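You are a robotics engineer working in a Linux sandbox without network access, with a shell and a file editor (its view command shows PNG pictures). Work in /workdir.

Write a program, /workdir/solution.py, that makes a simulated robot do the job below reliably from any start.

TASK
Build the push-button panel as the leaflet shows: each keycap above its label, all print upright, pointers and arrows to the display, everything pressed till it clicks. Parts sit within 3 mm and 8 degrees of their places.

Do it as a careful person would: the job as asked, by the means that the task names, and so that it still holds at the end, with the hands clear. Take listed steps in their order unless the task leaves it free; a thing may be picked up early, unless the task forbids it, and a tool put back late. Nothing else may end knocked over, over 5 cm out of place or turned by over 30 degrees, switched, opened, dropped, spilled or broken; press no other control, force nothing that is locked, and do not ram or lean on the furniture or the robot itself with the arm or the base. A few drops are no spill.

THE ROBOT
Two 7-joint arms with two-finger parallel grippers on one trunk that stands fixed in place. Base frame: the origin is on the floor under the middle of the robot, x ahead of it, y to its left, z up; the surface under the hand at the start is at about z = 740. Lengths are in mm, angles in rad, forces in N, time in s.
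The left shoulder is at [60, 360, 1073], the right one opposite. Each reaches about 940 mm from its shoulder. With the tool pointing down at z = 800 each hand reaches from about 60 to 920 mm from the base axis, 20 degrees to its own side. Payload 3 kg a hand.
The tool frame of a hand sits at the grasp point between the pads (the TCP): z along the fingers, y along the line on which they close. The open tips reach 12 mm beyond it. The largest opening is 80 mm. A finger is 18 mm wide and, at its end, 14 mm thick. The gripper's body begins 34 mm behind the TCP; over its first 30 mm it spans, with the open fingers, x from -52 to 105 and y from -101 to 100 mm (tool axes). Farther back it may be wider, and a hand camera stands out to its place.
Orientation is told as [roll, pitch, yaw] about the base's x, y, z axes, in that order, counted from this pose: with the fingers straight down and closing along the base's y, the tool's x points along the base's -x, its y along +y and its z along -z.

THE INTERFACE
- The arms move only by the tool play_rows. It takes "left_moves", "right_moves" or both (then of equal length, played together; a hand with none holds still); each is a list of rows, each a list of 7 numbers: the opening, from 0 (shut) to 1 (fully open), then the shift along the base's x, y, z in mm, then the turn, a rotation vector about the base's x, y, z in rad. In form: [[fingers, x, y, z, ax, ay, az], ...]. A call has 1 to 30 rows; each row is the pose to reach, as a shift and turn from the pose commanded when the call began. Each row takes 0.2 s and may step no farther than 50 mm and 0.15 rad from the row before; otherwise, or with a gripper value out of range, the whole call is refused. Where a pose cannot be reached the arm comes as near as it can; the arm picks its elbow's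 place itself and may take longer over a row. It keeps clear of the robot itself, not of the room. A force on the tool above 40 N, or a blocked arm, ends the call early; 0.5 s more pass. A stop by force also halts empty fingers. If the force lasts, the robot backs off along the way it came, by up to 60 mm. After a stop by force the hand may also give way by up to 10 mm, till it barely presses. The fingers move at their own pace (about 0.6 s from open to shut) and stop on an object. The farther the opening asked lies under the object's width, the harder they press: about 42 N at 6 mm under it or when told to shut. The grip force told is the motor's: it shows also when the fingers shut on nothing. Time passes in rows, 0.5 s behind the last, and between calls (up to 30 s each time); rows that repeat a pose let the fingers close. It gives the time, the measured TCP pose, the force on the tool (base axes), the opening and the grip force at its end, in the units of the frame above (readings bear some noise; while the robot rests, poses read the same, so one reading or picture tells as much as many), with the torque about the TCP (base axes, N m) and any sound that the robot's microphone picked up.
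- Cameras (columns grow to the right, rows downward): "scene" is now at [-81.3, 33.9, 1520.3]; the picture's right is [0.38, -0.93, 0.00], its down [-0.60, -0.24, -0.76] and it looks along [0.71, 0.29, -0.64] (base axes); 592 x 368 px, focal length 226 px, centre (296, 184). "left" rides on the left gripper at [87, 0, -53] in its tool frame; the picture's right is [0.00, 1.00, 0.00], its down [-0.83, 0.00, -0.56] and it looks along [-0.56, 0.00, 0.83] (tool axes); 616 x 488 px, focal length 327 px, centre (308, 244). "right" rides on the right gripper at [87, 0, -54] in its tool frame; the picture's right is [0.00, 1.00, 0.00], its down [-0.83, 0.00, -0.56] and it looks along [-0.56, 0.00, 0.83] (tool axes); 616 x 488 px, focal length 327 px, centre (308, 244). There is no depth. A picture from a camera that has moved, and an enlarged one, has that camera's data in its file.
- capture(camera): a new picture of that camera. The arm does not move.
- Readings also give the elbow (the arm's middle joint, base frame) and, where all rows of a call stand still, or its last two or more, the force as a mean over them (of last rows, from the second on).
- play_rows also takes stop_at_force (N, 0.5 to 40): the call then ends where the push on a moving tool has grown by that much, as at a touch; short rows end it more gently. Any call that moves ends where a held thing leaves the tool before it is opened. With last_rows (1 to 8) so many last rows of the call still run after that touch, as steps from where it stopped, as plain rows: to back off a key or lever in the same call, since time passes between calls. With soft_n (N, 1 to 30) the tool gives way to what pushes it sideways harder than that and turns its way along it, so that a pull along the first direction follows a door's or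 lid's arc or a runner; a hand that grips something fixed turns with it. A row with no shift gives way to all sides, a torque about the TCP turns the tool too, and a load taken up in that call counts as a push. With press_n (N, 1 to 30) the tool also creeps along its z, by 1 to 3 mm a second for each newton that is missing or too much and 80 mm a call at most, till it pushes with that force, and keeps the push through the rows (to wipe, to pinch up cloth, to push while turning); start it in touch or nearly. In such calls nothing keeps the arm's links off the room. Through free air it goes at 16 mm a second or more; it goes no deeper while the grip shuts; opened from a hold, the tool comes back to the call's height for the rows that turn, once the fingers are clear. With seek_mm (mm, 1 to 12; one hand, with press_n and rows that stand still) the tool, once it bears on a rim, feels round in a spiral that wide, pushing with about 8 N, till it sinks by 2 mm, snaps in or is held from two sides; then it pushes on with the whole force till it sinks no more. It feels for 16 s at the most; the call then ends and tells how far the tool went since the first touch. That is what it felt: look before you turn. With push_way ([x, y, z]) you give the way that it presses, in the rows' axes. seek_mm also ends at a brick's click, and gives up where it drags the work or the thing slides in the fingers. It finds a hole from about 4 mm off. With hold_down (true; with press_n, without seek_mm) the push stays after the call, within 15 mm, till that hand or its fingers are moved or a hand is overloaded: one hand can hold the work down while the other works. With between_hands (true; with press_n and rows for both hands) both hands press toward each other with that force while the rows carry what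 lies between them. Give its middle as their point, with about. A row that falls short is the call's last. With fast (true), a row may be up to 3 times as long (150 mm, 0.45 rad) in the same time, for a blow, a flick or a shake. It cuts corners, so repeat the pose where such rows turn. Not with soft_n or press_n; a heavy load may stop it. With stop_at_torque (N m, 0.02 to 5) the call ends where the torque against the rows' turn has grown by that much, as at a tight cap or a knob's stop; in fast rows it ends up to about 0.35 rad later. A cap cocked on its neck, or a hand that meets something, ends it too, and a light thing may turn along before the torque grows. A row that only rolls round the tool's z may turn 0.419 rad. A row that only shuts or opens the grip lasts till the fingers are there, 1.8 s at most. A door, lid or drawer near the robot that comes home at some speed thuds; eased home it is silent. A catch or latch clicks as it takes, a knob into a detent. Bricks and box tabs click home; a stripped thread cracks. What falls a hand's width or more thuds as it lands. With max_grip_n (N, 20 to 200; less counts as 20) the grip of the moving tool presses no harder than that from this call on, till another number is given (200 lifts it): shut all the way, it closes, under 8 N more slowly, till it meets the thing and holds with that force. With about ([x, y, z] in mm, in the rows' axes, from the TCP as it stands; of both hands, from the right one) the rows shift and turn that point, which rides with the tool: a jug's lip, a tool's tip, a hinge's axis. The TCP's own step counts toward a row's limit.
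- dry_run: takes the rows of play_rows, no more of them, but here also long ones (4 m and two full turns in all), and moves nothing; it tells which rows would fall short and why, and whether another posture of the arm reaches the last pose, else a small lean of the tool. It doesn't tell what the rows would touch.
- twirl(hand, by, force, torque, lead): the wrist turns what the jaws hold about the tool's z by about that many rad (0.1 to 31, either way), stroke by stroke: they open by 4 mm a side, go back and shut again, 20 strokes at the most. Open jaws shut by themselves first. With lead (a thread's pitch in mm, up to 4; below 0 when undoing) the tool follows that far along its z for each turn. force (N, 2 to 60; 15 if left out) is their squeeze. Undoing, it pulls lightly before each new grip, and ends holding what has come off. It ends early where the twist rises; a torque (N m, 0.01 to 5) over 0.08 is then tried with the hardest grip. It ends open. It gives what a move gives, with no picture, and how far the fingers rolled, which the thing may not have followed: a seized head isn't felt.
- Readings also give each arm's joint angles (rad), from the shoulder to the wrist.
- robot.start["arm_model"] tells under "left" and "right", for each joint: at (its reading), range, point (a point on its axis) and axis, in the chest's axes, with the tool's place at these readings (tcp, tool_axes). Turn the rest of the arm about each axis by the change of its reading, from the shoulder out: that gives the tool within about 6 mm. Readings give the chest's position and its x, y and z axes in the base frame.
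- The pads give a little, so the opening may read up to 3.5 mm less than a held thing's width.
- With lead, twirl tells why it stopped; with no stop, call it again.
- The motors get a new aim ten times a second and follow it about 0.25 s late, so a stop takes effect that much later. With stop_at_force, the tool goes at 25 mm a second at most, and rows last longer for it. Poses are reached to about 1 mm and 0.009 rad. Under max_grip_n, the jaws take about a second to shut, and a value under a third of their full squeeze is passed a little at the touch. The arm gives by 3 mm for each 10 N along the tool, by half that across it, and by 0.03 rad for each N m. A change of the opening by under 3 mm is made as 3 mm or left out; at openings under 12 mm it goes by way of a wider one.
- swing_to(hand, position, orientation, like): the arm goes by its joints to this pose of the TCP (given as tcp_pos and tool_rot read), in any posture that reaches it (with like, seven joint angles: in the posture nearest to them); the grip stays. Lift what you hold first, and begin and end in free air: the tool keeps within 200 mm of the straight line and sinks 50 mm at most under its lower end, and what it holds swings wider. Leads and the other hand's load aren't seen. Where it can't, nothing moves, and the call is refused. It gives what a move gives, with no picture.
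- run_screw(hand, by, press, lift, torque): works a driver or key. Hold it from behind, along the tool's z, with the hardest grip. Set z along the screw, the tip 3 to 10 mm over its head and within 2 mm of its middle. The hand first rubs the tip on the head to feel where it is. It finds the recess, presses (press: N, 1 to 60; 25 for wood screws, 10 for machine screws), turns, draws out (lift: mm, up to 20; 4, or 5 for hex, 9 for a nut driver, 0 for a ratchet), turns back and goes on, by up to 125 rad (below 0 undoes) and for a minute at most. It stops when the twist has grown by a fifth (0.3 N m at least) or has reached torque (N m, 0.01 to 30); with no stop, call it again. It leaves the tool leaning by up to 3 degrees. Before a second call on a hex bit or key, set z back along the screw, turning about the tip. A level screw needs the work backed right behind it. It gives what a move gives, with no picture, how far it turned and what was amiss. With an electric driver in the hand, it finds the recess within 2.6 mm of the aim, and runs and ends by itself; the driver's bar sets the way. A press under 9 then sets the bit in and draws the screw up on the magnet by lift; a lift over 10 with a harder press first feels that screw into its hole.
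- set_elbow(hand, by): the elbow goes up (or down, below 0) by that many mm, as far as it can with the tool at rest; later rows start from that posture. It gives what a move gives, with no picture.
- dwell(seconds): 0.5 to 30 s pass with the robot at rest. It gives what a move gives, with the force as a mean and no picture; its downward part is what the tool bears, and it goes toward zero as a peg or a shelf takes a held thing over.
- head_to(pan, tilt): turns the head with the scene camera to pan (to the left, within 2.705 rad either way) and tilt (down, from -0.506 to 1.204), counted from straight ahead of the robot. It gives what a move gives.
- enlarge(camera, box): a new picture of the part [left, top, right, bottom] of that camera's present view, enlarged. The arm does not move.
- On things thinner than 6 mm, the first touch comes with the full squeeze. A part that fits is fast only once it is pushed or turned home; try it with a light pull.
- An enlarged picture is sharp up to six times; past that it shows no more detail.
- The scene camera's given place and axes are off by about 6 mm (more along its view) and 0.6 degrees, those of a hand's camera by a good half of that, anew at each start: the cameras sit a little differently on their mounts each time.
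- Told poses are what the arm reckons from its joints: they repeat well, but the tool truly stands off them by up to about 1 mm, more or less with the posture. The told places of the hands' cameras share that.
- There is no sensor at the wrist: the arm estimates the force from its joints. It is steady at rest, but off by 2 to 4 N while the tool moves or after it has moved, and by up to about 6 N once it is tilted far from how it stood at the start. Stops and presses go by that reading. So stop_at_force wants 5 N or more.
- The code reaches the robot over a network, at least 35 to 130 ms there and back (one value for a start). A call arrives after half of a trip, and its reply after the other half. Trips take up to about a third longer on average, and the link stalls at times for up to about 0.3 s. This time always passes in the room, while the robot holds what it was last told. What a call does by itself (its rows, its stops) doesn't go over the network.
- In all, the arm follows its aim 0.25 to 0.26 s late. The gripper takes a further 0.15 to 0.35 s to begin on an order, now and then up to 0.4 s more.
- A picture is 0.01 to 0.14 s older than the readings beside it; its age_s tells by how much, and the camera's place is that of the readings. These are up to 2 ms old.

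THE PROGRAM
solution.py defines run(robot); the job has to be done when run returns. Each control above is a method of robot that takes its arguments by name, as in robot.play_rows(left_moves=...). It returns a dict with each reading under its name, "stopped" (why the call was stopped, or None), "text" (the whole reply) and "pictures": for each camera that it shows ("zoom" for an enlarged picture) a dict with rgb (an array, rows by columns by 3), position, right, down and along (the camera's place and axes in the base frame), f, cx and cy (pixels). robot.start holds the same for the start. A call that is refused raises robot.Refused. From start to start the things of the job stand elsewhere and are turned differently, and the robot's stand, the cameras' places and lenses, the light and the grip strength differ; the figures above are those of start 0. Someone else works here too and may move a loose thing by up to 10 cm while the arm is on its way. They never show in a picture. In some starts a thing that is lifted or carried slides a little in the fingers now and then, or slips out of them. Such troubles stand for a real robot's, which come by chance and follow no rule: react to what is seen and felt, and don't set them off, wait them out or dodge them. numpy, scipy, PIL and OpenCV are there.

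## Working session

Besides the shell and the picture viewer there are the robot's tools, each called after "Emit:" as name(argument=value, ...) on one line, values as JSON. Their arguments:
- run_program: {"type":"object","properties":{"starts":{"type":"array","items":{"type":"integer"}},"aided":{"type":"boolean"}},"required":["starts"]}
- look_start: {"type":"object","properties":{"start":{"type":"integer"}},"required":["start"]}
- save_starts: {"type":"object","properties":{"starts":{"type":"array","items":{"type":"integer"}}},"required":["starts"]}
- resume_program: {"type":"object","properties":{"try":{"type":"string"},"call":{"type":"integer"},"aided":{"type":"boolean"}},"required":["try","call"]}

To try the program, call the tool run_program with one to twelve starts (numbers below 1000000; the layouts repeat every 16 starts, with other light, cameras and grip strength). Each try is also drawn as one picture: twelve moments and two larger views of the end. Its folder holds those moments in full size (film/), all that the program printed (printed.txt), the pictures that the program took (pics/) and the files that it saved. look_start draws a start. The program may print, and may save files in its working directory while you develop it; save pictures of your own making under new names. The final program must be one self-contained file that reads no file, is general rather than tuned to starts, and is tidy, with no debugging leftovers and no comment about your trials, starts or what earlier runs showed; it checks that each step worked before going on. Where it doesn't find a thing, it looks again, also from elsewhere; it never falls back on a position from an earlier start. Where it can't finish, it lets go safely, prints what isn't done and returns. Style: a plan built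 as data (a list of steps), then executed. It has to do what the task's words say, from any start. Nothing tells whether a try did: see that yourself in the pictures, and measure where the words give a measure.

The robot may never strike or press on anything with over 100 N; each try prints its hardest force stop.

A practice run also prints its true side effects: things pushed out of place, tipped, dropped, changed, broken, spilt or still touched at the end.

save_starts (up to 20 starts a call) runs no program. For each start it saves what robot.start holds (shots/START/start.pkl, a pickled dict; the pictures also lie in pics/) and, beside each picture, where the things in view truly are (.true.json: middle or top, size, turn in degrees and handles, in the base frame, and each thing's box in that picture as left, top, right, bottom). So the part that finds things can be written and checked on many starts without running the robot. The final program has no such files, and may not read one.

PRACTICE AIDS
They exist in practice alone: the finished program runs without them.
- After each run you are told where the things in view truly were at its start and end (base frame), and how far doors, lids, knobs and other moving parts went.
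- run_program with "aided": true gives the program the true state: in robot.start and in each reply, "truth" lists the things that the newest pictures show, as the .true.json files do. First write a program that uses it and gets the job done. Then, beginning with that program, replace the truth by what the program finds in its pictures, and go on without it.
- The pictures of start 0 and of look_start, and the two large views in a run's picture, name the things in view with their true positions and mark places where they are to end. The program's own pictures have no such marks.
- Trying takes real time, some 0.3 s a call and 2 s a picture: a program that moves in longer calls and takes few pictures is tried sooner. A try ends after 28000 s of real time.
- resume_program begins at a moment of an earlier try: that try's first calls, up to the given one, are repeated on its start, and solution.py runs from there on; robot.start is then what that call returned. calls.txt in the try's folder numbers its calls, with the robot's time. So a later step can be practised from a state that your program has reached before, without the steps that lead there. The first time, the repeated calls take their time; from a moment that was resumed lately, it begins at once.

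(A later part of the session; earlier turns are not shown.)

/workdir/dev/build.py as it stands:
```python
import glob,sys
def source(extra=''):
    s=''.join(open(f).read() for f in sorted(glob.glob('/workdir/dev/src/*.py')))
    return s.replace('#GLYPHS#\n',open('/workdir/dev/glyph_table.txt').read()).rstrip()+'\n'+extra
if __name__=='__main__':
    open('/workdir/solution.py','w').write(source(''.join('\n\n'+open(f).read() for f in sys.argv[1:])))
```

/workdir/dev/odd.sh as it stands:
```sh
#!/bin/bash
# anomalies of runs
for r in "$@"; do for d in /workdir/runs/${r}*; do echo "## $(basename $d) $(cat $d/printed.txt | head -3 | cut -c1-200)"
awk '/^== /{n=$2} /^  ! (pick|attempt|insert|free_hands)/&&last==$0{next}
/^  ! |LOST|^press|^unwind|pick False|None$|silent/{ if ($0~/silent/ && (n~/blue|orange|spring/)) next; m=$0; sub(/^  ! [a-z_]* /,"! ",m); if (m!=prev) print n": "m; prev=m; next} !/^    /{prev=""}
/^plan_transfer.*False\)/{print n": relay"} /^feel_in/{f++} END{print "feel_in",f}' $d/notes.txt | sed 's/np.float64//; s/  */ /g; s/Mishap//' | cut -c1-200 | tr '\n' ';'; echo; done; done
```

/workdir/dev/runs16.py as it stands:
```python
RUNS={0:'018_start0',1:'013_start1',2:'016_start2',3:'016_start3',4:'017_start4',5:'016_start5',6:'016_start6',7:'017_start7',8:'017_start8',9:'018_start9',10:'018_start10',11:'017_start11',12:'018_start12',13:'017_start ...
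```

View /workdir/runs/025_start18/film.png

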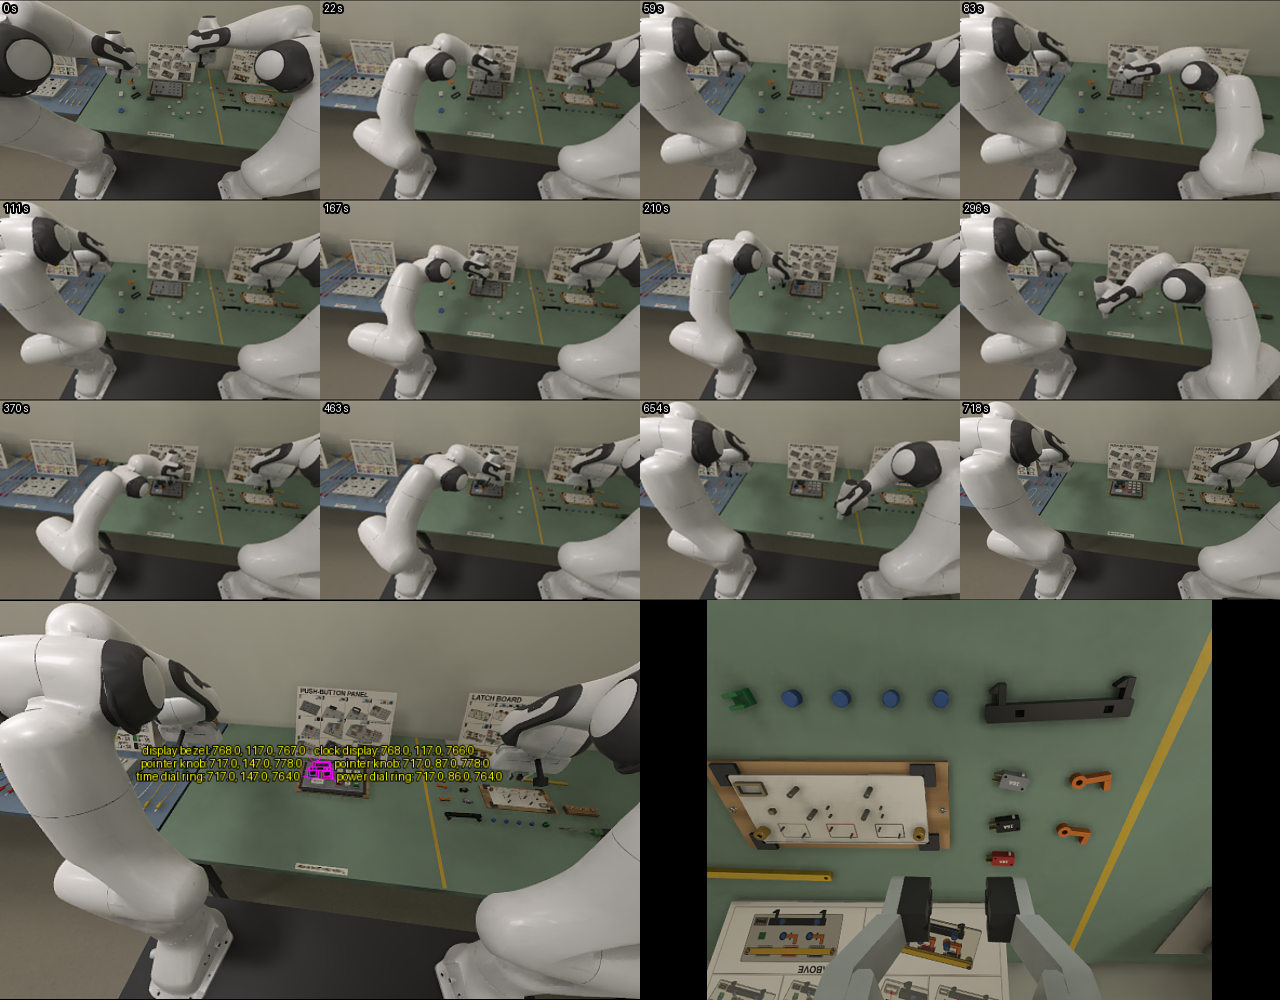

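Emit:
run_program(starts=[17,19,21,22,26,27,28,29,30,31,36,39])

```text
start 17: the program ran to its end; ended at 711 s after 624 calls; force stops 0; side effects: none; picture: runs/026_start17/film.png
truly, at the start (base frame, mm): time dial ring middle [816.0, 348.0, 744.0], turned 43.0 degrees; power dial ring middle [717.0, 282.0, 744.0], turned -147.0 degrees; button spring middle [809.0, 252.0, 746.0], turned 64.0 degrees; seven keycap middle [584.0, -198.0, 746.0], turned 158.0 degrees; start keycap middle [766.0, -187.0, 746.0], turned -136.0 degrees; two keycap middle [686.0, -169.0, 746.0], turned 175.0 degrees; four keycap middle [535.0, 93.0, 746.0], turned 67.0 degrees; nine keycap middle [559.0, -5.0, 746.0], turned 16.0 degrees; zero keycap middle [832.0, 119.0, 746.0], turned -158.0 degrees; stop keycap middle [433.0, -34.0, 746.0], turned -167.0 degrees; one keycap middle [469.0, -265.0, 746.0], turned 148.0 degrees; six keycap middle [813.0, -144.0, 746.0], turned 90.0 degrees; three keycap middle [559.0, -123.0, 746.0], turned -155.0 degrees; eight keycap middle [875.0, -281.0, 746.0], turned 135.0 degrees; five keycap middle [578.0, -69.0, 746.0], turned -165.0 degrees; pointer knob middle [474.0, 66.0, 749.0], turned -19.0 degrees
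truly, at the end (base frame, mm): time dial ring middle [717.0, 146.0, 764.0], turned -90.0 degrees; power dial ring middle [717.0, 87.0, 764.0], turned -90.0 degrees; button spring middle [659.0, 116.0, 766.0], turned 42.0 degrees; seven keycap middle [701.0, 31.0, 769.0], turned -90.0 degrees; start keycap middle [666.0, -41.0, 769.0], turned -90.0 degrees; two keycap middle [771.0, -6.0, 769.0], turned -90.0 degrees; four keycap middle [736.0, 30.0, 769.0], turned -90.0 degrees; nine keycap middle [701.0, -41.0, 769.0], turned -90.0 degrees; zero keycap middle [666.0, -5.0, 769.0], turned -91.0 degrees; stop keycap middle [666.0, 31.0, 769.0], turned -90.0 degrees; one keycap middle [771.0, 30.0, 769.0], turned -90.0 degrees; six keycap middle [736.0, -42.0, 769.0], turned -89.0 degrees; three keycap middle [771.0, -42.0, 769.0], turned -90.0 degrees; eight keycap middle [701.0, -5.0, 769.0], turned -90.0 degrees; five keycap middle [736.0, -6.0, 769.0], turned -91.0 degrees; pointer knob middle [716.0, 86.0, 778.0], turned -90.0 degrees
The panel is built.

start 19: the program ran to its end; ended at 681 s after 630 calls; force stops 0; side effects: none; picture: runs/026_start19/film.png
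truly, at the start (base frame, mm): time dial ring middle [524.0, -168.0, 744.0], turned 128.0 degrees; power dial ring middle [816.0, 348.0, 744.0], turned -100.0 degrees; button spring middle [639.0, 371.0, 746.0], turned -110.0 degrees; seven keycap middle [554.0, -88.0, 746.0], turned 7.0 degrees; start keycap middle [730.0, -388.0, 746.0], turned 21.0 degrees; two keycap middle [776.0, -237.0, 746.0], turned 74.0 degrees; four keycap middle [586.0, 33.0, 746.0], turned -22.0 degrees; nine keycap middle [891.0, -313.0, 746.0], turned 152.0 degrees; zero keycap middle [671.0, -234.0, 746.0], turned -158.0 degrees; stop keycap middle [562.0, -319.0, 746.0], turned 81.0 degrees; one keycap middle [595.0, -28.0, 746.0], turned -47.0 degrees; six keycap middle [616.0, -244.0, 746.0], turned -50.0 degrees; three keycap middle [736.0, -318.0, 746.0], turned 171.0 degrees; eight keycap middle [691.0, -310.0, 746.0], turned -32.0 degrees; five keycap middle [501.0, -311.0, 746.0], turned -79.0 degrees; pointer knob middle [576.0, 307.0, 749.0], turned -144.0 degrees
truly, at the end (base frame, mm): time dial ring middle [716.0, 47.0, 764.0], turned -90.0 degrees; power dial ring middle [716.0, -13.0, 764.0], turned -90.0 degrees; seven keycap middle [701.0, -69.0, 769.0], turned -91.0 degrees; start keycap middle [666.0, -141.0, 769.0], turned -90.0 degrees; two keycap middle [771.0, -105.0, 769.0], turned -89.0 degrees; four keycap middle [736.0, -69.0, 769.0], turned -90.0 degrees; nine keycap middle [701.0, -141.0, 769.0], turned -90.0 degrees; zero keycap middle [666.0, -105.0, 769.0], turned -90.0 degrees; stop keycap middle [666.0, -69.0, 769.0], turned -90.0 degrees; one keycap middle [771.0, -69.0, 769.0], turned -90.0 degrees; six keycap middle [736.0, -141.0, 769.0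], turned -90.0 degrees; three keycap middle [771.0, -141.0, 769.0], turned -90.0 degrees; eight keycap middle [701.0, -105.0, 769.0], turned -90.0 degrees; five keycap middle [736.0, -105.0, 769.0], turned -90.0 degrees; pointer knob middle [716.0, -13.0, 778.0], turned -90.0 degrees; pointer knob middle [716.0, 47.0, 778.0], turned -91.0 degrees
The panel is built.

start 21: the program ran to its end; ended at 306 s after 290 calls; force stops 0; side effects: none; picture: runs/026_start21/film.png
truly, at the start (base frame, mm): time dial ring middle [757.0, 338.0, 744.0], turned 117.0 degrees; power dial ring middle [557.0, 502.0, 744.0], turned 114.0 degrees; button spring middle [884.0, 339.0, 746.0], turned -53.0 degrees; seven keycap middle [624.0, -123.0, 746.0], turned -27.0 degrees; start keycap middle [625.0, -210.0, 746.0], turned -4.0 degrees; two keycap middle [680.0, -82.0, 746.0], turned 12.0 degrees; four keycap middle [570.0, -292.0, 746.0], turned -75.0 degrees; nine keycap middle [498.0, -121.0, 746.0], turned 50.0 degrees; zero keycap middle [462.0, 44.0, 746.0], turned 171.0 degrees; stop keycap middle [563.0, -139.0, 746.0], turned -164.0 degrees; one keycap middle [458.0, -174.0, 746.0], turned 58.0 degrees; six keycap middle [721.0, -274.0, 746.0], turned -140.0 degrees; three keycap middle [792.0, -160.0, 746.0], turned 173.0 degrees; eight keycap middle [423.0, -106.0, 746.0], turned 82.0 degrees; five keycap middle [541.0, 83.0, 746.0], turned -69.0 degrees; pointer knob middle [468.0, 251.0, 749.0], turned -19.0 degrees
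truly, at the end (base frame, mm): time dial ring middle [666.0, 195.0, 764.0], turned -90.0 degrees; power dial ring middle [666.0, 135.0, 764.0], turned -90.0 degrees; button spring middle [884.0, 339.0, 746.0], turned -53.0 degrees; seven keycap middle [624.0, -123.0, 746.0], turned -27.0 degrees; start keycap middle [625.0, -210.0, 746.0], turned -4.0 degrees; two keycap middle [680.0, -82.0, 746.0], turned 12.0 degrees; four keycap middle [570.0, -292.0, 746.0], turned -75.0 degrees; nine keycap middle [498.0, -121.0, 746.0], turned 50.0 degrees; zero keycap middle [462.0, 44.0, 746.0], turned 171.0 degrees; stop keycap middle [563.0, -139.0, 746.0], turned -164.0 degrees; one keycap middle [458.0, -174.0, 746.0], turned 58.0 degrees; six keycap middle [721.0, -274.0, 746.0], turned -140.0 degrees; three keycap middle [792.0, -160.0, 746.0], turned 173.0 degrees; eight keycap middle [423.0, -106.0, 746.0], turned 82.0 degrees; five keycap middle [541.0, 83.0, 746.0], turned -69.0 degrees; pointer knob middle [666.0, 135.0, 778.0], turned -90.0 degrees
Stopped: no way to take the spring.
Not done: spring, OPEN, 1, 2, 3, 4, 5, 6, 7, 8, 9, STOP, 0, START.

start 22: the program ran to its end; ended at 660 s after 584 calls; force stops 0; side effects: none; picture: runs/026_start22/film.png
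truly, at the start (base frame, mm): time dial ring middle [537.0, 64.0, 744.0], turned 31.0 degrees; power dial ring middle [844.0, 289.0, 744.0], turned -72.0 degrees; button spring middle [814.0, 183.0, 746.0], turned 78.0 degrees; seven keycap middle [498.0, -232.0, 746.0], turned 132.0 degrees; start keycap middle [736.0, -295.0, 746.0], turned -149.0 degrees; two keycap middle [619.0, -337.0, 746.0], turned -8.0 degrees; four keycap middle [546.0, -348.0, 746.0], turned -60.0 degrees; nine keycap middle [498.0, -360.0, 746.0], turned 128.0 degrees; zero keycap middle [438.0, -184.0, 746.0], turned -82.0 degrees; stop keycap middle [787.0, -334.0, 746.0], turned -63.0 degrees; one keycap middle [643.0, -235.0, 746.0], turned 56.0 degrees; six keycap middle [543.0, -73.0, 746.0], turned -165.0 degrees; three keycap middle [817.0, -192.0, 746.0], turned -159.0 degrees; eight keycap middle [797.0, -285.0, 746.0], turned 170.0 degrees; five keycap middle [492.0, -24.0, 746.0], turned -2.0 degrees; pointer knob middle [611.0, 370.0, 749.0], turned 155.0 degrees
truly, at the end (base frame, mm): time dial ring middle [717.0, 96.0, 764.0], turned -91.0 degrees; power dial ring middle [717.0, 36.0, 764.0], turned -90.0 degrees; button spring middle [659.0, 66.0, 766.0], turned 45.0 degrees; seven keycap middle [701.0, -19.0, 769.0], turned -90.0 degrees; start keycap middle [666.0, -91.0, 769.0], turned -90.0 degrees; two keycap middle [771.0, -56.0, 769.0], turned -90.0 degrees; four keycap middle [736.0, -20.0, 769.0], turned -90.0 degrees; nine keycap middle [701.0, -91.0, 769.0], turned -90.0 degrees; zero keycap middle [666.0, -55.0, 769.0], turned -90.0 degrees; stop keycap middle [666.0, -19.0, 769.0], turned -90.0 degrees; one keycap middle [771.0, -20.0, 769.0],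 turned -90.0 degrees; six keycap middle [736.0, -92.0, 769.0], turned -90.0 degrees; three keycap middle [771.0, -92.0, 769.0], turned -90.0 degrees; eight keycap middle [701.0, -55.0, 769.0], turned -90.0 degrees; five keycap middle [736.0, -56.0, 769.0], turned -90.0 degrees; pointer knob middle [717.0, 97.0, 778.0], turned -90.0 degrees
The panel is built.

start 26: the program ran to its end; ended at 695 s after 630 calls; force stops 0; side effects: none; picture: runs/026_start26/film.png
truly, at the start (base frame, mm): time dial ring middle [527.0, 65.0, 744.0], turned 53.0 degrees; power dial ring middle [684.0, 196.0, 744.0], turned -92.0 degrees; button spring middle [745.0, 186.0, 746.0], turned -113.0 degrees; seven keycap middle [636.0, -275.0, 746.0], turned -145.0 degrees; start keycap middle [840.0, -332.0, 746.0], turned -86.0 degrees; two keycap middle [569.0, -325.0, 746.0], turned 121.0 degrees; four keycap middle [765.0, -358.0, 746.0], turned 139.0 degrees; nine keycap middle [494.0, -165.0, 746.0], turned 152.0 degrees; zero keycap middle [653.0, -229.0, 746.0], turned 119.0 degrees; stop keycap middle [829.0, -38.0, 746.0], turned 62.0 degrees; one keycap middle [547.0, -185.0, 746.0], turned 49.0 degrees; six keycap middle [541.0, -85.0, 746.0], turned 60.0 degrees; three keycap middle [774.0, -237.0, 746.0], turned -13.0 degrees; eight keycap middle [577.0, -387.0, 746.0], turned -173.0 degrees; five keycap middle [718.0, -325.0, 746.0], turned 70.0 degrees; pointer knob middle [564.0, 260.0, 749.0], turned -40.0 degrees
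truly, at the end (base frame, mm): time dial ring middle [717.0, 46.0, 764.0], turned -90.0 degrees; power dial ring middle [717.0, -14.0, 764.0], turned -90.0 degrees; button spring middle [659.0, 17.0, 766.0], turned -124.0 degrees; seven keycap middle [701.0, -70.0, 769.0], turned -90.0 degrees; start keycap middle [666.0, -142.0, 769.0], turned -90.0 degrees; two keycap middle [771.0, -106.0, 769.0], turned -90.0 degrees; four keycap middle [736.0, -70.0, 769.0], turned -90.0 degrees; nine keycap middle [701.0, -142.0, 769.0], turned -90.0 degrees; zero keycap middle [666.0, -106.0, 769.0], turned -90.0 degrees; stop keycap middle [666.0, -70.0, 769.0], turned -90.0 degrees; one keycap middle [771.0, -70.0, 769.0], turned -89.0 degrees; six keycap middle [736.0, -142.0, 769.0], turned -91.0 degrees; three keycap middle [771.0, -142.0, 769.0], turned -90.0 degrees; five keycap middle [736.0, -106.0, 769.0], turned -90.0 degrees; pointer knob middle [716.0, -14.0, 778.0], turned -90.0 degrees; pointer knob middle [717.0, 46.0, 778.0], turned -90.0 degrees
The panel is built.

start 27: the program ran to its end; ended at 718 s after 634 calls; force stops 0; side effects: none; picture: runs/026_start27/film.png
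truly, at the start (base frame, mm): time dial ring middle [586.0, 169.0, 744.0], turned -81.0 degrees; power dial ring middle [451.0, 247.0, 744.0], turned -139.0 degrees; seven keycap middle [424.0, -118.0, 746.0], turned 177.0 degrees; start keycap middle [787.0, -265.0, 746.0], turned -130.0 degrees; two keycap middle [879.0, -299.0, 746.0], turned -44.0 degrees; four keycap middle [741.0, -401.0, 746.0], turned -76.0 degrees; nine keycap middle [553.0, -237.0, 746.0], turned 59.0 degrees; zero keycap middle [798.0, -464.0, 746.0], turned -36.0 degrees; stop keycap middle [442.0, -316.0, 746.0], turned 131.0 degrees; one keycap middle [589.0, -375.0, 746.0], turned -158.0 degrees; six keycap middle [541.0, -426.0, 746.0], turned 88.0 degrees; three keycap middle [666.0, -404.0, 746.0], turned 47.0 degrees; eight keycap middle [741.0, -270.0, 746.0], turned -21.0 degrees; five keycap middle [782.0, -172.0, 746.0], turned -26.0 degrees; pointer knob middle [508.0, 74.0, 749.0], turned 98.0 degrees; pointer knob middle [453.0, -41.0, 749.0], turned -14.0 degrees
truly, at the end (base frame, mm): time dial ring middle [667.0, 46.0, 764.0], turned -90.0 degrees; power dial ring middle [667.0, -14.0, 764.0], turned -90.0 degrees; button spring middle [609.0, 16.0, 766.0], turned 78.0 degrees; seven keycap middle [651.0, -70.0, 769.0], turned -91.0 degrees; start keycap middle [616.0, -142.0, 769.0], turned -90.0 degrees; two keycap middle [721.0, -106.0, 769.0], turned -90.0 degrees; four keycap middle [686.0, -70.0, 769.0], turned -90.0 degrees; nine keycap middle [651.0, -142.0, 769.0], turned -90.0 degrees; zero keycap middle [616.0, -106.0, 769.0], turned -90.0 degrees; stop keycap middle [616.0, -70.0, 769.0], turned -90.0 degrees; one keycap middle [721.0, -70.0,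 769.0], turned -90.0 degrees; six keycap middle [686.0, -142.0, 769.0], turned -90.0 degrees; three keycap middle [721.0, -142.0, 769.0], turned -90.0 degrees; eight keycap middle [651.0, -106.0, 769.0], turned -89.0 degrees; five keycap middle [686.0, -106.0, 769.0], turned -90.0 degrees; pointer knob middle [666.0, 46.0, 778.0], turned -90.0 degrees
The panel is built.

start 28: the program ran to its end; ended at 784 s after 646 calls; force stops 0; side effects: none; picture: runs/026_start28/film.png
truly, at the start (base frame, mm): time dial ring middle [436.0, -10.0, 744.0], turned -111.0 degrees; power dial ring middle [678.0, 317.0, 744.0], turned -130.0 degrees; seven keycap middle [478.0, -156.0, 746.0], turned -1.0 degrees; start keycap middle [519.0, -253.0, 746.0], turned -125.0 degrees; two keycap middle [624.0, -301.0, 746.0], turned 121.0 degrees; four keycap middle [784.0, -164.0, 746.0], turned 164.0 degrees; nine keycap middle [533.0, -365.0, 746.0], turned -3.0 degrees; zero keycap middle [642.0, -206.0, 746.0], turned 165.0 degrees; stop keycap middle [532.0, -49.0, 746.0], turned 148.0 degrees; one keycap middle [773.0, -369.0, 746.0], turned -53.0 degrees; six keycap middle [859.0, -278.0, 746.0], turned -10.0 degrees; three keycap middle [643.0, -378.0, 746.0], turned -93.0 degrees; eight keycap middle [590.0, -242.0, 746.0], turned 53.0 degrees; five keycap middle [684.0, -388.0, 746.0], turned 165.0 degrees; pointer knob middle [430.0, 281.0, 749.0], turned -75.0 degrees; pointer knob middle [637.0, 422.0, 749.0], turned 130.0 degrees
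truly, at the end (base frame, mm): time dial ring middle [666.0, 95.0, 764.0], turned -89.0 degrees; power dial ring middle [666.0, 36.0, 764.0], turned -90.0 degrees; button spring middle [609.0, 65.0, 766.0], turned -1.0 degrees; seven keycap middle [651.0, -20.0, 769.0], turned -90.0 degrees; two keycap middle [721.0, -56.0, 769.0], turned -89.0 degrees; four keycap middle [686.0, -20.0, 769.0], turned -90.0 degrees; stop keycap middle [616.0, -21.0, 769.0], turned -89.0 degrees; one keycap middle [721.0, -20.0, 769.0], turned -90.0 degrees; pointer knob middle [666.0, 36.0, 778.0], turned -90.0 degrees; pointer knob middle [666.0, 96.0, 778.0], turned -90.0 degrees; clock display middle [717.0, 66.0, 766.0], turned -90.0 degrees; display bezel middle [717.0, 66.0, 767.0], turned 90.0 degrees; door button middle [608.0, 65.0, 769.0], turned -90.0 degrees; grey microswitch middle [603.0, -534.0, 745.0], turned -103.0 degrees; black microswitch middle [664.0, -534.0, 745.0], turned -81.0 degrees; latch slide middle [521.0, -498.0, 744.0], turned -87.0 degrees
The panel is built.

start 29: the program ran to its end; ended at 676 s after 620 calls; force stops 0; side effects: none; picture: runs/026_start29/film.png
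truly, at the start (base frame, mm): time dial ring middle [704.0, 299.0, 744.0], turned -91.0 degrees; power dial ring middle [459.0, 21.0, 744.0], turned 38.0 degrees; button spring middle [640.0, 310.0, 746.0], turned -104.0 degrees; seven keycap middle [400.0, -231.0, 746.0], turned -42.0 degrees; start keycap middle [665.0, -382.0, 746.0], turned -106.0 degrees; two keycap middle [580.0, -278.0, 746.0], turned -56.0 degrees; four keycap middle [674.0, -308.0, 746.0], turned 55.0 degrees; nine keycap middle [853.0, -346.0, 746.0], turned -158.0 degrees; zero keycap middle [754.0, -307.0, 746.0], turned -52.0 degrees; stop keycap middle [460.0, -176.0, 746.0], turned 174.0 degrees; one keycap middle [762.0, -358.0, 746.0], turned -162.0 degrees; six keycap middle [504.0, -141.0, 746.0], turned 163.0 degrees; three keycap middle [625.0, -265.0, 746.0], turned 23.0 degrees; eight keycap middle [576.0, -423.0, 746.0], turned 116.0 degrees; five keycap middle [505.0, -381.0, 746.0], turned -99.0 degrees; pointer knob middle [440.0, 303.0, 749.0], turned 160.0 degrees
truly, at the end (base frame, mm): time dial ring middle [666.0, 46.0, 764.0], turned -90.0 degrees; power dial ring middle [666.0, -14.0, 764.0], turned -90.0 degrees; button spring middle [608.0, 17.0, 766.0], turned -151.0 degrees; seven keycap middle [651.0, -70.0, 769.0], turned -90.0 degrees; start keycap middle [616.0, -142.0, 769.0], turned -90.0 degrees; two keycap middle [721.0, -106.0, 769.0], turned -89.0 degrees; four keycap middle [686.0, -70.0, 769.0], turned -90.0 degrees; zero keycap middle [616.0, -106.0, 769.0], turned -90.0 degrees; stop keycap middle [616.0, -70.0, 769.0], turned -90.0 degrees; one keycap middle [721.0, -70.0, 769.0], turned -90.0 degrees; six keycap middle [686.0, -142.0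, 769.0], turned -90.0 degrees; three keycap middle [721.0, -142.0, 769.0], turned -90.0 degrees; pointer knob middle [666.0, -14.0, 778.0], turned -90.0 degrees; pointer knob middle [666.0, 46.0, 778.0], turned -90.0 degrees; clock display middle [717.0, 16.0, 766.0], turned -90.0 degrees; display bezel middle [717.0, 16.0, 767.0], turned 90.0 degrees
The panel is built.

start 30: the program ran to its end; ended at 722 s after 617 calls; force stops 0; side effects: none; picture: runs/026_start30/film.png
truly, at the start (base frame, mm): time dial ring middle [505.0, 149.0, 744.0], turned -96.0 degrees; power dial ring middle [680.0, 295.0, 744.0], turned 115.0 degrees; seven keycap middle [721.0, -87.0, 746.0], turned -59.0 degrees; start keycap middle [594.0, -89.0, 746.0], turned -149.0 degrees; two keycap middle [484.0, -137.0, 746.0], turned 105.0 degrees; four keycap middle [767.0, -279.0, 746.0], turned -12.0 degrees; nine keycap middle [585.0, -132.0, 746.0], turned -160.0 degrees; zero keycap middle [704.0, -227.0, 746.0], turned -40.0 degrees; stop keycap middle [644.0, -158.0, 746.0], turned 174.0 degrees; one keycap middle [533.0, 30.0, 746.0], turned -150.0 degrees; six keycap middle [826.0, -185.0, 746.0], turned -23.0 degrees; three keycap middle [586.0, -174.0, 746.0], turned -24.0 degrees; eight keycap middle [604.0, -229.0, 746.0], turned 143.0 degrees; five keycap middle [695.0, -145.0, 746.0], turned -111.0 degrees; pointer knob middle [451.0, 217.0, 749.0], turned -141.0 degrees; pointer knob middle [809.0, 385.0, 749.0], turned -152.0 degrees
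truly, at the end (base frame, mm): time dial ring middle [666.0, 196.0, 764.0], turned -90.0 degrees; power dial ring middle [666.0, 136.0, 764.0], turned -90.0 degrees; button spring middle [609.0, 166.0, 766.0], turned 88.0 degrees; seven keycap middle [651.0, 80.0, 769.0], turned -90.0 degrees; start keycap middle [616.0, 8.0, 769.0], turned -89.0 degrees; two keycap middle [721.0, 44.0, 769.0], turned -90.0 degrees; four keycap middle [686.0, 80.0, 769.0], turned -90.0 degrees; nine keycap middle [651.0, 8.0, 769.0], turned -90.0 degrees; zero keycap middle [616.0, 44.0, 769.0], turned -90.0 degrees; stop keycap middle [616.0, 80.0, 769.0], turned -90.0 degrees; one keycap middle [721.0, 80.0, 769.0], turned -89.0 degrees; six keycap middle [686.0, 8.0, 769.0], turned -90.0 degrees; three keycap middle [721.0, 8.0, 769.0], turned -89.0 degrees; eight keycap middle [651.0, 44.0, 769.0], turned -90.0 degrees; five keycap middle [686.0, 44.0, 769.0], turned -90.0 degrees; pointer knob middle [666.0, 136.0, 778.0], turned -90.0 degrees
The panel is built.

start 31: the program ran to its end; ended at 747 s after 603 calls; force stops 0; side effects: none; picture: runs/026_start31/film.png
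truly, at the start (base frame, mm): time dial ring middle [389.0, 270.0, 744.0], turned 50.0 degrees; power dial ring middle [487.0, 246.0, 744.0], turned 95.0 degrees; button spring middle [548.0, 192.0, 746.0], turned 31.0 degrees; seven keycap middle [482.0, 33.0, 746.0], turned -110.0 degrees; start keycap middle [721.0, -191.0, 746.0], turned -30.0 degrees; two keycap middle [674.0, -235.0, 746.0], turned -59.0 degrees; four keycap middle [509.0, 103.0, 746.0], turned 56.0 degrees; nine keycap middle [407.0, -14.0, 746.0], turned -55.0 degrees; zero keycap middle [775.0, -291.0, 746.0], turned -150.0 degrees; stop keycap middle [459.0, 184.0, 746.0], turned -31.0 degrees; one keycap middle [714.0, -85.0, 746.0], turned 95.0 degrees; six keycap middle [618.0, -132.0, 746.0], turned -74.0 degrees; three keycap middle [541.0, -15.0, 746.0], turned -165.0 degrees; eight keycap middle [767.0, -99.0, 746.0], turned 54.0 degrees; five keycap middle [485.0, -131.0, 746.0], turned 63.0 degrees; pointer knob middle [588.0, 348.0, 749.0], turned 81.0 degrees
truly, at the end (base frame, mm): time dial ring middle [666.0, 196.0, 764.0], turned -90.0 degrees; power dial ring middle [667.0, 136.0, 764.0], turned -90.0 degrees; button spring middle [609.0, 166.0, 766.0], turned -46.0 degrees; seven keycap middle [651.0, 80.0, 769.0], turned -90.0 degrees; start keycap middle [616.0, 8.0, 769.0], turned -91.0 degrees; two keycap middle [721.0, 44.0, 769.0], turned -90.0 degrees; four keycap middle [686.0, 80.0, 769.0], turned -90.0 degrees; nine keycap middle [651.0, 8.0, 769.0], turned -90.0 degrees; stop keycap middle [616.0, 80.0, 769.0], turned -90.0 degrees; one keycap middle [721.0, 80.0, 769.0], turned -90.0 degrees; six keycap middle [686.0, 8.0, 769.0], turned -90.0 degrees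; three keycap middle [721.0, 8.0, 769.0], turned -91.0 degrees; eight keycap middle [651.0, 44.0, 769.0], turned -90.0 degrees; five keycap middle [686.0, 44.0, 769.0], turned -90.0 degrees; pointer knob middle [666.0, 136.0, 778.0], turned -90.0 degrees; pointer knob middle [666.0, 196.0, 778.0], turned -90.0 degrees
The panel is built.

start 36: the program ran to its end; ended at 665 s after 605 calls; force stops 0; side effects: none; picture: runs/026_start36/film.png
truly, at the start (base frame, mm): time dial ring middle [880.0, 339.0, 744.0], turned -156.0 degrees; power dial ring middle [519.0, 192.0, 744.0], turned -66.0 degrees; button spring middle [753.0, 185.0, 746.0], turned 35.0 degrees; seven keycap middle [554.0, -275.0, 746.0], turned 33.0 degrees; start keycap middle [440.0, 29.0, 746.0], turned 78.0 degrees; two keycap middle [649.0, -385.0, 746.0], turned -148.0 degrees; four keycap middle [705.0, -221.0, 746.0], turned -115.0 degrees; nine keycap middle [392.0, -345.0, 746.0], turned -78.0 degrees; zero keycap middle [873.0, -272.0, 746.0], turned 52.0 degrees; stop keycap middle [502.0, -1.0, 746.0], turned 44.0 degrees; one keycap middle [597.0, -176.0, 746.0], turned 175.0 degrees; six keycap middle [779.0, -192.0, 746.0], turned -67.0 degrees; three keycap middle [750.0, -288.0, 746.0], turned -13.0 degrees; eight keycap middle [639.0, -257.0, 746.0], turned -120.0 degrees; five keycap middle [588.0, -322.0, 746.0], turned 89.0 degrees; pointer knob middle [783.0, -20.0, 749.0], turned -75.0 degrees
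truly, at the end (base frame, mm): time dial ring middle [666.0, 96.0, 764.0], turned -91.0 degrees; power dial ring middle [666.0, 36.0, 764.0], turned -90.0 degrees; button spring middle [609.0, 66.0, 766.0], turned 1.0 degrees; seven keycap middle [651.0, -19.0, 769.0], turned -90.0 degrees; start keycap middle [616.0, -91.0, 769.0], turned -90.0 degrees; two keycap middle [721.0, -56.0, 769.0], turned -90.0 degrees; four keycap middle [686.0, -20.0, 769.0], turned -90.0 degrees; nine keycap middle [651.0, -91.0, 769.0], turned -90.0 degrees; zero keycap middle [616.0, -55.0, 769.0], turned -91.0 degrees; stop keycap middle [616.0, -19.0, 769.0], turned -90.0 degrees; one keycap middle [721.0, -20.0, 769.0], turned -90.0 degrees; three keycap middle [721.0, -92.0, 769.0], turned -90.0 degrees; eight keycap middle [651.0, -55.0, 769.0], turned -90.0 degrees; five keycap middle [686.0, -56.0, 769.0], turned -90.0 degrees; pointer knob middle [666.0, 96.0, 778.0], turned -90.0 degrees; pointer knob middle [666.0, 36.0, 778.0], turned -90.0 degrees
The panel is built.

start 39: the program ran to its end; ended at 842 s after 689 calls; force stops 0; side effects: none; picture: runs/026_start39/film.png
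truly, at the start (base frame, mm): time dial ring middle [476.0, 93.0, 744.0], turned -24.0 degrees; power dial ring middle [670.0, 266.0, 744.0], turned 110.0 degrees; seven keycap middle [455.0, -252.0, 746.0], turned 169.0 degrees; start keycap middle [530.0, -72.0, 746.0], turned 113.0 degrees; two keycap middle [608.0, -243.0, 746.0], turned -144.0 degrees; four keycap middle [672.0, -210.0, 746.0], turned 128.0 degrees; nine keycap middle [837.0, -369.0, 746.0], turned 177.0 degrees; zero keycap middle [438.0, -165.0, 746.0], turned 8.0 degrees; stop keycap middle [778.0, -333.0, 746.0], turned 130.0 degrees; one keycap middle [627.0, -169.0, 746.0], turned -149.0 degrees; six keycap middle [699.0, -356.0, 746.0], turned 154.0 degrees; three keycap middle [681.0, -288.0, 746.0], turned -73.0 degrees; eight keycap middle [556.0, -380.0, 746.0], turned -6.0 degrees; five keycap middle [755.0, -290.0, 746.0], turned -164.0 degrees; pointer knob middle [740.0, 193.0, 749.0], turned -116.0 degrees; pointer knob middle [555.0, 270.0, 749.0], turned 7.0 degrees
truly, at the end (base frame, mm): time dial ring middle [667.0, 96.0, 764.0], turned -90.0 degrees; power dial ring middle [667.0, 37.0, 764.0], turned -90.0 degrees; button spring middle [609.0, 67.0, 766.0], turned -154.0 degrees; seven keycap middle [652.0, -19.0, 769.0], turned -90.0 degrees; start keycap middle [617.0, -91.0, 769.0], turned -90.0 degrees; two keycap middle [722.0, -55.0, 769.0], turned -90.0 degrees; four keycap middle [687.0, -19.0, 769.0], turned -90.0 degrees; nine keycap middle [652.0, -91.0, 769.0], turned -90.0 degrees; zero keycap middle [617.0, -55.0, 769.0], turned -90.0 degrees; stop keycap middle [617.0, -19.0, 769.0], turned -90.0 degrees; one keycap middle [722.0, -19.0, 769.0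], turned -90.0 degrees; six keycap middle [687.0, -91.0, 769.0], turned -90.0 degrees; three keycap middle [722.0, -91.0, 769.0], turned -90.0 degrees; five keycap middle [687.0, -55.0, 769.0], turned -90.0 degrees; pointer knob middle [667.0, 97.0, 778.0], turned -89.0 degrees; pointer knob middle [667.0, 37.0, 778.0], turned -90.0 degrees
The panel is built.
```

```bash
cd /workdir/dev; ./odd.sh 026; grep -n -A14 "^== spring" ../runs/026_start21/notes.txt | cut -c1-220; cat t24.py
```

```text
## 026_start17 The panel is built.
bezel: pick False False;spring: press False;OPEN: relay;6: relay;0: relay;feel_in 8;
## 026_start19 The panel is built.
display: ! ('the display is no longer there');display: relay;4: pick False False;9: relay;feel_in 10;
## 026_start21 Stopped: no way to take the spring.
Not done: spring, OPEN, 1, 2, 3, 4, 5, 6, 7, 8, 9, STOP, 0, START.
bezel: relay;spring: plan_transfer spring [885.3 339.63 739.84] [ -0. 0. -53.] None;spring: ! ('no way to take the spring');spring: plan_transfer spring [885.3 339.63 739.84] [ -0. 0. -53.] None;spring: ! ('no way to take the spring');spring: plan_transfer spring [885.3 339.63 739.84] [ -0. 0. -53.] None;spring: ! ('no way to take the spring');spring: plan_transfer spring [885.3 339.63 739.84] [ -0. 0. -53.] None;spring: ! ('no way to take the spring');spring: plan_transfer spring [885.3 339.63 739.84] [ -0. 0. -53.] None;spring: ! ('no way to take the spring');spring: plan_transfer spring [885.3 339.63 739.84] [ -0. 0. -53.] None;spring: ! ('no way to take the spring');spring: plan_transfer spring [885.3 339.63 739.84] [ -0. 0. -53.] None;spring: ! ('no way to take the spring');spring: plan_transfer spring [885.3 339.63 739.84] [ -0. 0. -53.] None;spring: ! ('no way to take the spring');spring: plan_transfer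 spring [885.3 339.63 739.84] [ -0. 0. -53.] None;spring: ! ('no way to take the spring');spring: plan_transfer spring [885.3 339.63 739.84] [ -0. 0. -53.] None;spring: ! ('no way to take the spring');feel_in 1;
## 026_start22 The panel is built.
feel_in 15;
## 026_start26 The panel is built.
5: ! ('the 5 does not go on');STOP: relay;START: LOST [ 686.19 -160.16 801.97] 12.2 stopped in row 8 (right hand): the held thing left the tool; the commanded pose is now the measured one;START: ! ('the START has slipped out');feel_in 10;
## 026_start27 The panel is built.
OPEN: relay;2: relay;5: relay;8: ! ('the 8 is no longer there');feel_in 12;
## 026_start28 The panel is built.
spring: ! ('the spring is no longer there');1: pick False False;2: pick False False;6: relay;6: pick False False;6: relay;START: pick False False;feel_in 11;
## 026_start29 The panel is built.
display: relay;display: ! ('the display sits badly in the fingers');0: relay;feel_in 10;
## 026_start30 The panel is built.
6: relay;feel_in 12;
## 026_start31 The panel is built.
8: relay;feel_in 13;
## 026_start36 The panel is built.
6: relay;0: relay;feel_in 10;
## 026_start39 The panel is built.
1: ! ('the fingers met something at the 1');1: ! ('the fingers met something at the 1');1: ! ('the fingers met something at the 1');1: ! ('the fingers met something at the 1');1: ! ('the fingers met something at the 1');1: ! ('the fingers met something at the 1');1: ! ('the fingers met something at the 1');feel_in 13;
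161:== spring 57
162-plan_transfer spring [885.3  339.63 739.84] [ -0.   0. -53.] None
163-  ! attempt Mishap('no way to take the spring')
164-plan_transfer spring [885.3  339.63 739.84] [ -0.   0. -53.] None
165-  ! attempt Mishap('no way to take the spring')
166-plan_transfer spring [885.3  339.63 739.84] [ -0.   0. -53.] None
167-  ! attempt Mishap('no way to take the spring')
168-plan_transfer spring [885.3  339.63 739.84] [ -0.   0. -53.] None
169-  ! attempt Mishap('no way to take the spring')
170-plan_transfer spring [885.3  339.63 739.84] [ -0.   0. -53.] None
171-  ! attempt Mishap('no way to take the spring')
172-plan_transfer spring [885.3  339.63 739.84] [ -0.   0. -53.] None
173-  ! attempt Mishap('no way to take the spring')
174-plan_transfer spring [885.3  339.63 739.84] [ -0.   0. -53.] None
175-  ! attempt Mishap('no way to take the spring')
from t10 import *
from runs16 import RUNS
want=sorted([s.part for s in make_plan({k:(0,0) for k in CAP_PRINTS})])
for s in map(int,sys.argv[1:]):
    D=load(RUNS[s]); P=D['first']; names=[n for n,_ in P]; miss=list(want)
    for n in names:
        if n in miss: miss.remove(n)
    bad=[]
    for t in truth(s):
        n=myname(t['name'])
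        if not n: continue
        m,p=min(P,key=lambda q:norm(q[1][:2,3]-t['centre'][:2])); d=norm(p[:2,3]-t['centre'][:2]); a=np.degrees(wrap(heading(p)-np.radians(t['yaw']+90)))
        if m!=n or d>4 or (abs(a)>4 and n!='spring'): bad.append((n,m,round(d),round(a)))
    print('##',s,len(P),'missing',miss,'bad',bad,'leaflets',[(v[:2,3]-D['panel'][:2,3]).round().tolist() for v in D['leaflets'].values()],flush=True)
    job=setup(D)
    try: dry(job,False)
    except Exception as e: print(repr(e))
```

```bash
cd /workdir/dev; cat t10.py brief.sh full.sh; cat lib.py | head -70
```

```text
from lib import *
NAMES=dict(zip('zero one two three four five six seven eight nine stop start'.split(),list('0123456789')+['STOP','START']))
def myname(n):
    for k,v in [('time dial','blue ring'),('power dial','orange ring'),('spring','spring'),('knob','knob'),('bezel','bezel'),('display','display'),('open','OPEN')]:
        if k in n.lower(): return v
    return NAMES.get(n.split()[0]) if 'keycap' in n else None
class Fake:
    def __init__(s,st): s.start=st
def setup(D):
    job=Job(Fake(D['start'])); b=job.bench=Bench(D['panel']); b.leaflets=D['leaflets']; b.parts=[Part(*p) for p in D.get('first') or D['parts']]; b.note_clutter(np.ones(b.clutter.shape,bool),D['clutter'])
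    for a in job.arms: a.mount=D['mounts'][a.side]
    job.stems=D['stems']; return job
def dry(job,verbose=True):
    b=job.bench
    for step in make_plan(job.stems):
        part=job.loose_part(step)
        for k in range(3):
            t0=time.time(); t=plan_transfer(b,job.arms,part,step.seats(b.panel))
            if not t: print(step.part,'NONE',part.pose[:2,3]); part.pose=step.seats(b.panel)[0]; break
            a=t.arm; a.opening=a.width=t.width+t.play; g=moved(part.pose@t.grip,28*UP); r1=b.route(a,g); a.pose=a.aim=part.pose@t.grip; a.load=part; a.width=t.width
            g=moved(t.goal,(30-step.depth if t.final else 20)*UP)@t.grip; r2=b.route(a,g); a.load=None; a.pose=a.aim=moved(t.goal@t.grip,28*UP)
            e=np.degrees(Rotation.from_matrix(t.grip[:3,:3]).as_euler('xyz'))
            if verbose or not(r1 and r2) or t.cost>15: print(f'{step.part:12s}',part.pose[:2,3].round(),a.side,e[1:].round(),t.play,t.release,round(t.cost,1),t.final,r1 and len(r1),r2 and len(r2),round(time.time()-t0,1))
            part.pose=t.goal
            if t.final: break
        part.seated=True
if __name__=='__main__':
    D=load(sys.argv[1]); print({k:(v[:3,3],heading(v)) for k,v in D['leaflets'].items()}); dry(setup(D))
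    cv2.imwrite('/workdir/pics/a.png',D['clutter'][::-1,::-1]*255)
#!/bin/bash
grep -v "^    " /workdir/runs/$1/notes.txt | grep -v "^  ! \(pick\|attempt\|insert\)" | sed 's/np.float64//; s/  */ /g; s/\[ /[/g' | cut -c1-170
#!/bin/bash
awk -v n="$2" -v k="${3:-1}" '/^== /{on=0; if ($0 ~ "^== " n " ") {c++; if (c==k) on=1}} on' /workdir/runs/$1/notes.txt | sed 's/np.float64//; s/  */ /g; s/\[ /[/g; s/(left hand)//; s/(right hand)//; s/: changed by as much.*//' | cut -c1-170
import sys,pickle,json,glob,time
sys.path.insert(0,'/workdir/dev')
import build
open('/tmp/_sol.py','w').write(build.source())
exec(compile(build.source(),'/tmp/_sol.py','exec'))
np.set_printoptions(precision=2,suppress=True,linewidth=200)
def sheet(ims,name='/workdir/pics/a.png',n=6):
    ims=list(ims)
    while len(ims)%n: ims.append(ims[0]*0)
    cv2.imwrite(name,np.vstack([np.hstack(ims[i:i+n]) for i in range(0,len(ims),n)])[:,:,::-1])
def draw(view,shape,pose,size=240,text='',zoom=1.25):
    X=shape.outline(apply(inv(pose),view.eye))[0]; X=apply(pose,X); uv=view.pixels(X); c=(uv.max(0)+uv.min(0))/2; h=np.abs(uv-c).max()*zoom; k=size/2/h
    im=cv2.warpAffine(view.rgb,np.array([[k,0,size/2-k*c[0]],[0,k,size/2-k*c[1]]]),(size,size),flags=cv2.INTER_CUBIC); im=np.uint8(np.clip(np.clip(im/255,0,1)**.75*255,0,255))
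    for p in ((uv-c)*k+size/2)[view.shows(X)]: cv2.circle(im,tuple(int(a*8) for a in p),6,(255,0,255),-1,cv2.LINE_AA,3)
    im=np.ascontiguousarray(im[::-1,::-1]); cv2.putText(im,text,(3,13),0,.45,(255,255,0),1); return im
def flat(view,pose,z,hx,hy,res):
    P=apply(pose,grid(np.arange(hx,-hx,-res)-res/2,np.arange(hy,-hy,-res)-res/2,[z])[:,:,0]); return np.uint8(np.clip(view.colours(view.pixels(P)),0,255))
class Lazy(dict):
    def __missing__(s,k):
        assert k=='rgb'; return cv2.imread(s['file'])[:,:,::-1]
def load(run):
    d=sorted(glob.glob(f'/workdir/runs/{run}*'),key=len)[0]
    D=pickle.load(open(d+'/log.pkl','rb')); D['dir']=d
    files=[f for f in sorted(glob.glob(d+'/pics/*.png'),key=lambda f:int(f.split('/')[-1].split('_')[0])) if not f.split('/')[-1].startswith('000_') and 'scene' not in f]
    if len(files)!=len(D['log']): print('pictures',len(files),'log',len(D['log']))
    for l,f in zip(D['log'],files): l['pic']=Lazy(l['pic'],file=f)
    return D
def lview(l,mount=None):
    v=View(l['pic'],l['pose']@(l['mount'] if mount is None else mount))
    v.hide([apply(l['pose'],c) for sg in (1,-1) for c in finger_corners(l['width']-1,sg)],lambda p,t=inv(l['pose']):apply(t,p)[...,0]>-10)
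    return v
def truth(start):
    T={}
    for f in glob.glob(f'/workdir/shots/{start%16}/pics/*.true.json'):
        for t in json.load(open(f))['things']: T[(t['name'],*t['centre'])]=t
    return list(T.values())
```

```bash
cd /workdir/dev; awk '/^== 1 /,/^== 2 /' ../runs/026_start39/notes.txt | cut -c1-250 | sed 's/  */ /g' | head -42
```

```text
== 1 67
plan_transfer 1 [ 626.21 -169.86 740.02] [ 0. 0. -58.7] ('left', '[ 0. 0. 13.6] [0. 0. 0.]', 12, 6, np.float64(9.4), True)
 383.4 l follow<g [ 625.64 -170.07 781.5 ] err [-0.56 -0.22 -0.12] [ 2. -3. 1.] F [ 0.6 -0.8 2.8] w 34.4 [ 0.5 1.2 0.4 1. -0.5 1. -0.1] 
sight 1 [ 625.44 -168.7 740.6 ] [ 0. -0. -58.6]
 384.4 l move<pick [ 626.29 -168.31 769.6 ] err [ 0.17 1.01 -0.03] [ 2. -3. 2.] F [-0.7 -1.8 2.2] w 34.4 
 386.4 l move<lower [ 626.09 -168.21 757.7 ] err [-0.03 1.11 3.07] [ 4. -3. 2.] F [-1.5 -0.6 1.7] w 34.4 stopped in row 6 (left hand): changed by as much as was asked; the c
 ! pick Mishap('the fingers met something at the 1')
 ! attempt Mishap('the fingers met something at the 1')
 387.7 l open<free_hands [ 626.09 -168.21 757.7 ] err [-0.01 0.59 -0.1 ] [0. 0. 0.] F [-1. -0.5 0.9] w 38.5 
 388.7 l rise<free_hands [ 625.79 -168.31 785.3 ] err [-0.31 0.49 -0.5 ] [-2. -1. 0.] F [-0.5 0.1 0.3] w 38.5 
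 392.9 l follow<g [598.89 540.59 939.9 ] err [-1.11 0.59 -0.12] [-3. -2. -2.] F [ 0.7 -2.4 0.5] w 38.5 [-0.5 0.2 0.2 2.1 -0.1 0.8 -0.3] 
 396.0 r follow<g [ 573.12 -168.23 947.14] err [1.77 0.57 0.28] [ 0. -2. 0.] F [ 0.4 -1.3 -2.1] w 19.2 [ 0.2 0.2 0.2 2.2 -0. 0.8 0.4] 
plan_transfer 1 [ 625.44 -168.7 740.6 ] [ 0. -0. -58.6] ('left', '[ 0. 0. 13.6] [0. 0. 0.]', 8, 6, np.float64(7.8), True)
 400.1 r follow<g [ 600.96 -538.42 940.23] err [0.96 1.58 0.22] [ 0. -2. 0.] F [ 0.7 -1.3 -0.7] w 19.2 [-0.2 0.2 -0.1 2.1 0. 0.8 -0.3] 
 404.5 l follow<g [ 625.69 -168.31 782.6 ] err [0.25 0.39 0.39] [-1. 5. -1.] F [ 0.1 -1.6 2.4] w 31.4 [ 0.5 1.2 0.4 1. -0.4 1. -0.1] 
sight 1 [ 624.96 -169.04 740.84] [ -0. -0. -58.6]
 405.6 l move<pick [ 624.51 -169.57 769.21] err [-0.91 -0.2 -0.29] [-3. 6. -2.] F [ 1.6 -1.8 1.3] w 31.4 
 407.4 l move<lower [ 624.71 -169.27 758.21] err [-0.71 0.1 3.71] [-1. 5. -2.] F [ 0.9 -1.4 0.8] w 31.4 stopped in row 6 (left hand): changed by as much as was asked; the c
 ! pick Mishap('the fingers met something at the 1')
 ! attempt Mishap('the fingers met something at the 1')
 408.4 l open<free_hands [ 624.21 -170.17 758.01] err [-0.99 -0.67 -0.39] [-1. 2. -1.] F [-0.8 -3.2 -0.6] w 35.1 
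 409.4 l rise<free_hands [ 625.01 -169.37 785.71] err [-0.19 0.13 -0.69] [-3. -2. 1.] F [-0.8 -1.5 0.3] w 35.5 
 413.4 l follow<g [599.31 539.43 939.41] err [-0.69 -0.57 -0.61] [ 1. -7. 2.] F [-0.2 -2.5 0.9] w 35.5 [-0.4 0.2 0.1 2.1 -0. 0.8 -0.3] 
 416.6 r follow<g [ 571.92 -169.45 947.23] err [ 1.06 -0.31 0.38] [0. 0. 0.] F [-1.4 -1.3 -0.9] w 19.2 [ 0.2 0.2 0.2 2.2 -0. 0.8 0.4] 
plan_transfer 1 [ 624.96 -169.04 740.84] [ -0. -0. -58.6] ('left', '[ 0. 0. 13.6] [0. 0. 0.]', 8, 6, np.float64(7.5), True)
 420.8 r follow<g [ 600.96 -539.02 940.53] err [0.96 0.98 0.51] [ 0. -2. 0.] F [ 0.8 -3.2 -1.2] w 19.2 [-0.2 0.2 -0.1 2.1 0. 0.8 -0.3] 
 425.2 l follow<g [ 624.21 -169.27 781.81] err [-0.75 -0.22 -0.63] [-1. -6. 4.] F [ 0.1 -0.9 0.7] w 31.4 [ 0.5 1.2 0.4 1. -0.4 1. -0.1] 
sight 1 [ 625.2 -168.83 741.18] [ 0. 0. -58.7]
 426.1 l move<pick [ 625.26 -168.94 769.54] err [-0.43 -0.14 -0.52] [-2. -7. 5.] F [-0.4 -0.9 0.8] w 31.4 
 428.2 l move<lower [ 624.96 -169.34 757.84] err [-0.73 -0.54 2.78] [-1. -6. 5.] F [-0.7 -0.3 2.2] w 31.4 stopped in row 6 (left hand): changed by as much as was asked; the c
 ! pick Mishap('the fingers met something at the 1')
 ! attempt Mishap('the fingers met something at the 1')
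 429.2 l open<free_hands [ 625.16 -169.04 757.84] err [-0.04 0.36 -0.06] [ 1. 1. -9.] F [ 0.4 -1.3 1.2] w 35.5 
 430.2 l rise<free_hands [ 624.66 -168.54 785.74] err [-0.54 0.86 -0.16] [ 1. 1. -9.] F [ 0.6 -2. -1.2] w 35.5 
 434.2 l follow<g [600.16 540.76 939.94] err [ 0.16 0.76 -0.08] [-10. -2. -7.] F [-0.1 -2.5 -1.8] w 35.5 [-0.4 0.2 0.1 2.1 -0. 0.8 -0.3] 
 437.4 r follow<g [ 571.72 -170.05 947.43] err [ 0.62 -1.13 0.57] [0. 0. 0.] F [0.8 0.6 0.2] w 19.2 [ 0.2 0.2 0.2 2.2 -0. 0.8 0.4] 
plan_transfer 1 [ 625.2 -168.83 741.18] [ 0. 0. -58.7] ('left', '[ 0. 0. 13.6] [0. 0. 0.]', 8, 6, np.float64(7.7), True)
 441.9 r follow<g [ 601.56 -538.93 940.83] err [1.56 1.07 0.81] [ 0. -2. 0.] F [ 0.4 -1.6 -0.2] w 19.2 [-0.2 0.2 -0.1 2.1 0. 0.8 -0.3] 
 446.4 l follow<g [ 625.56 -168.74 782.54] err [ 0.36 0.09 -0.24] [-2. 3. -4.] F [ 0.5 -1.3 0.7] w 31.4 [ 0.5 1.2 0.4 1. -0.4 1. -0.1] 
sight 1 [ 625.28 -168.74 741.08] [ -0. 0. -58.7]
 447.5 l move<pick [ 625.55 -168.31 769.36] err [ 0.31 0.57 -0.61] [-2. 3. -4.] F [ 1.2 -0.9 1.6] w 31.4 
 449.6 l move<lower [ 625.65 -168.41 757.66] err [0.41 0.47 2.69] [-1. 2. -4.] F [ 0.9 -1.6 1.3] w 31.4 stopped in row 6 (left hand): changed by as much as was asked; the c
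```

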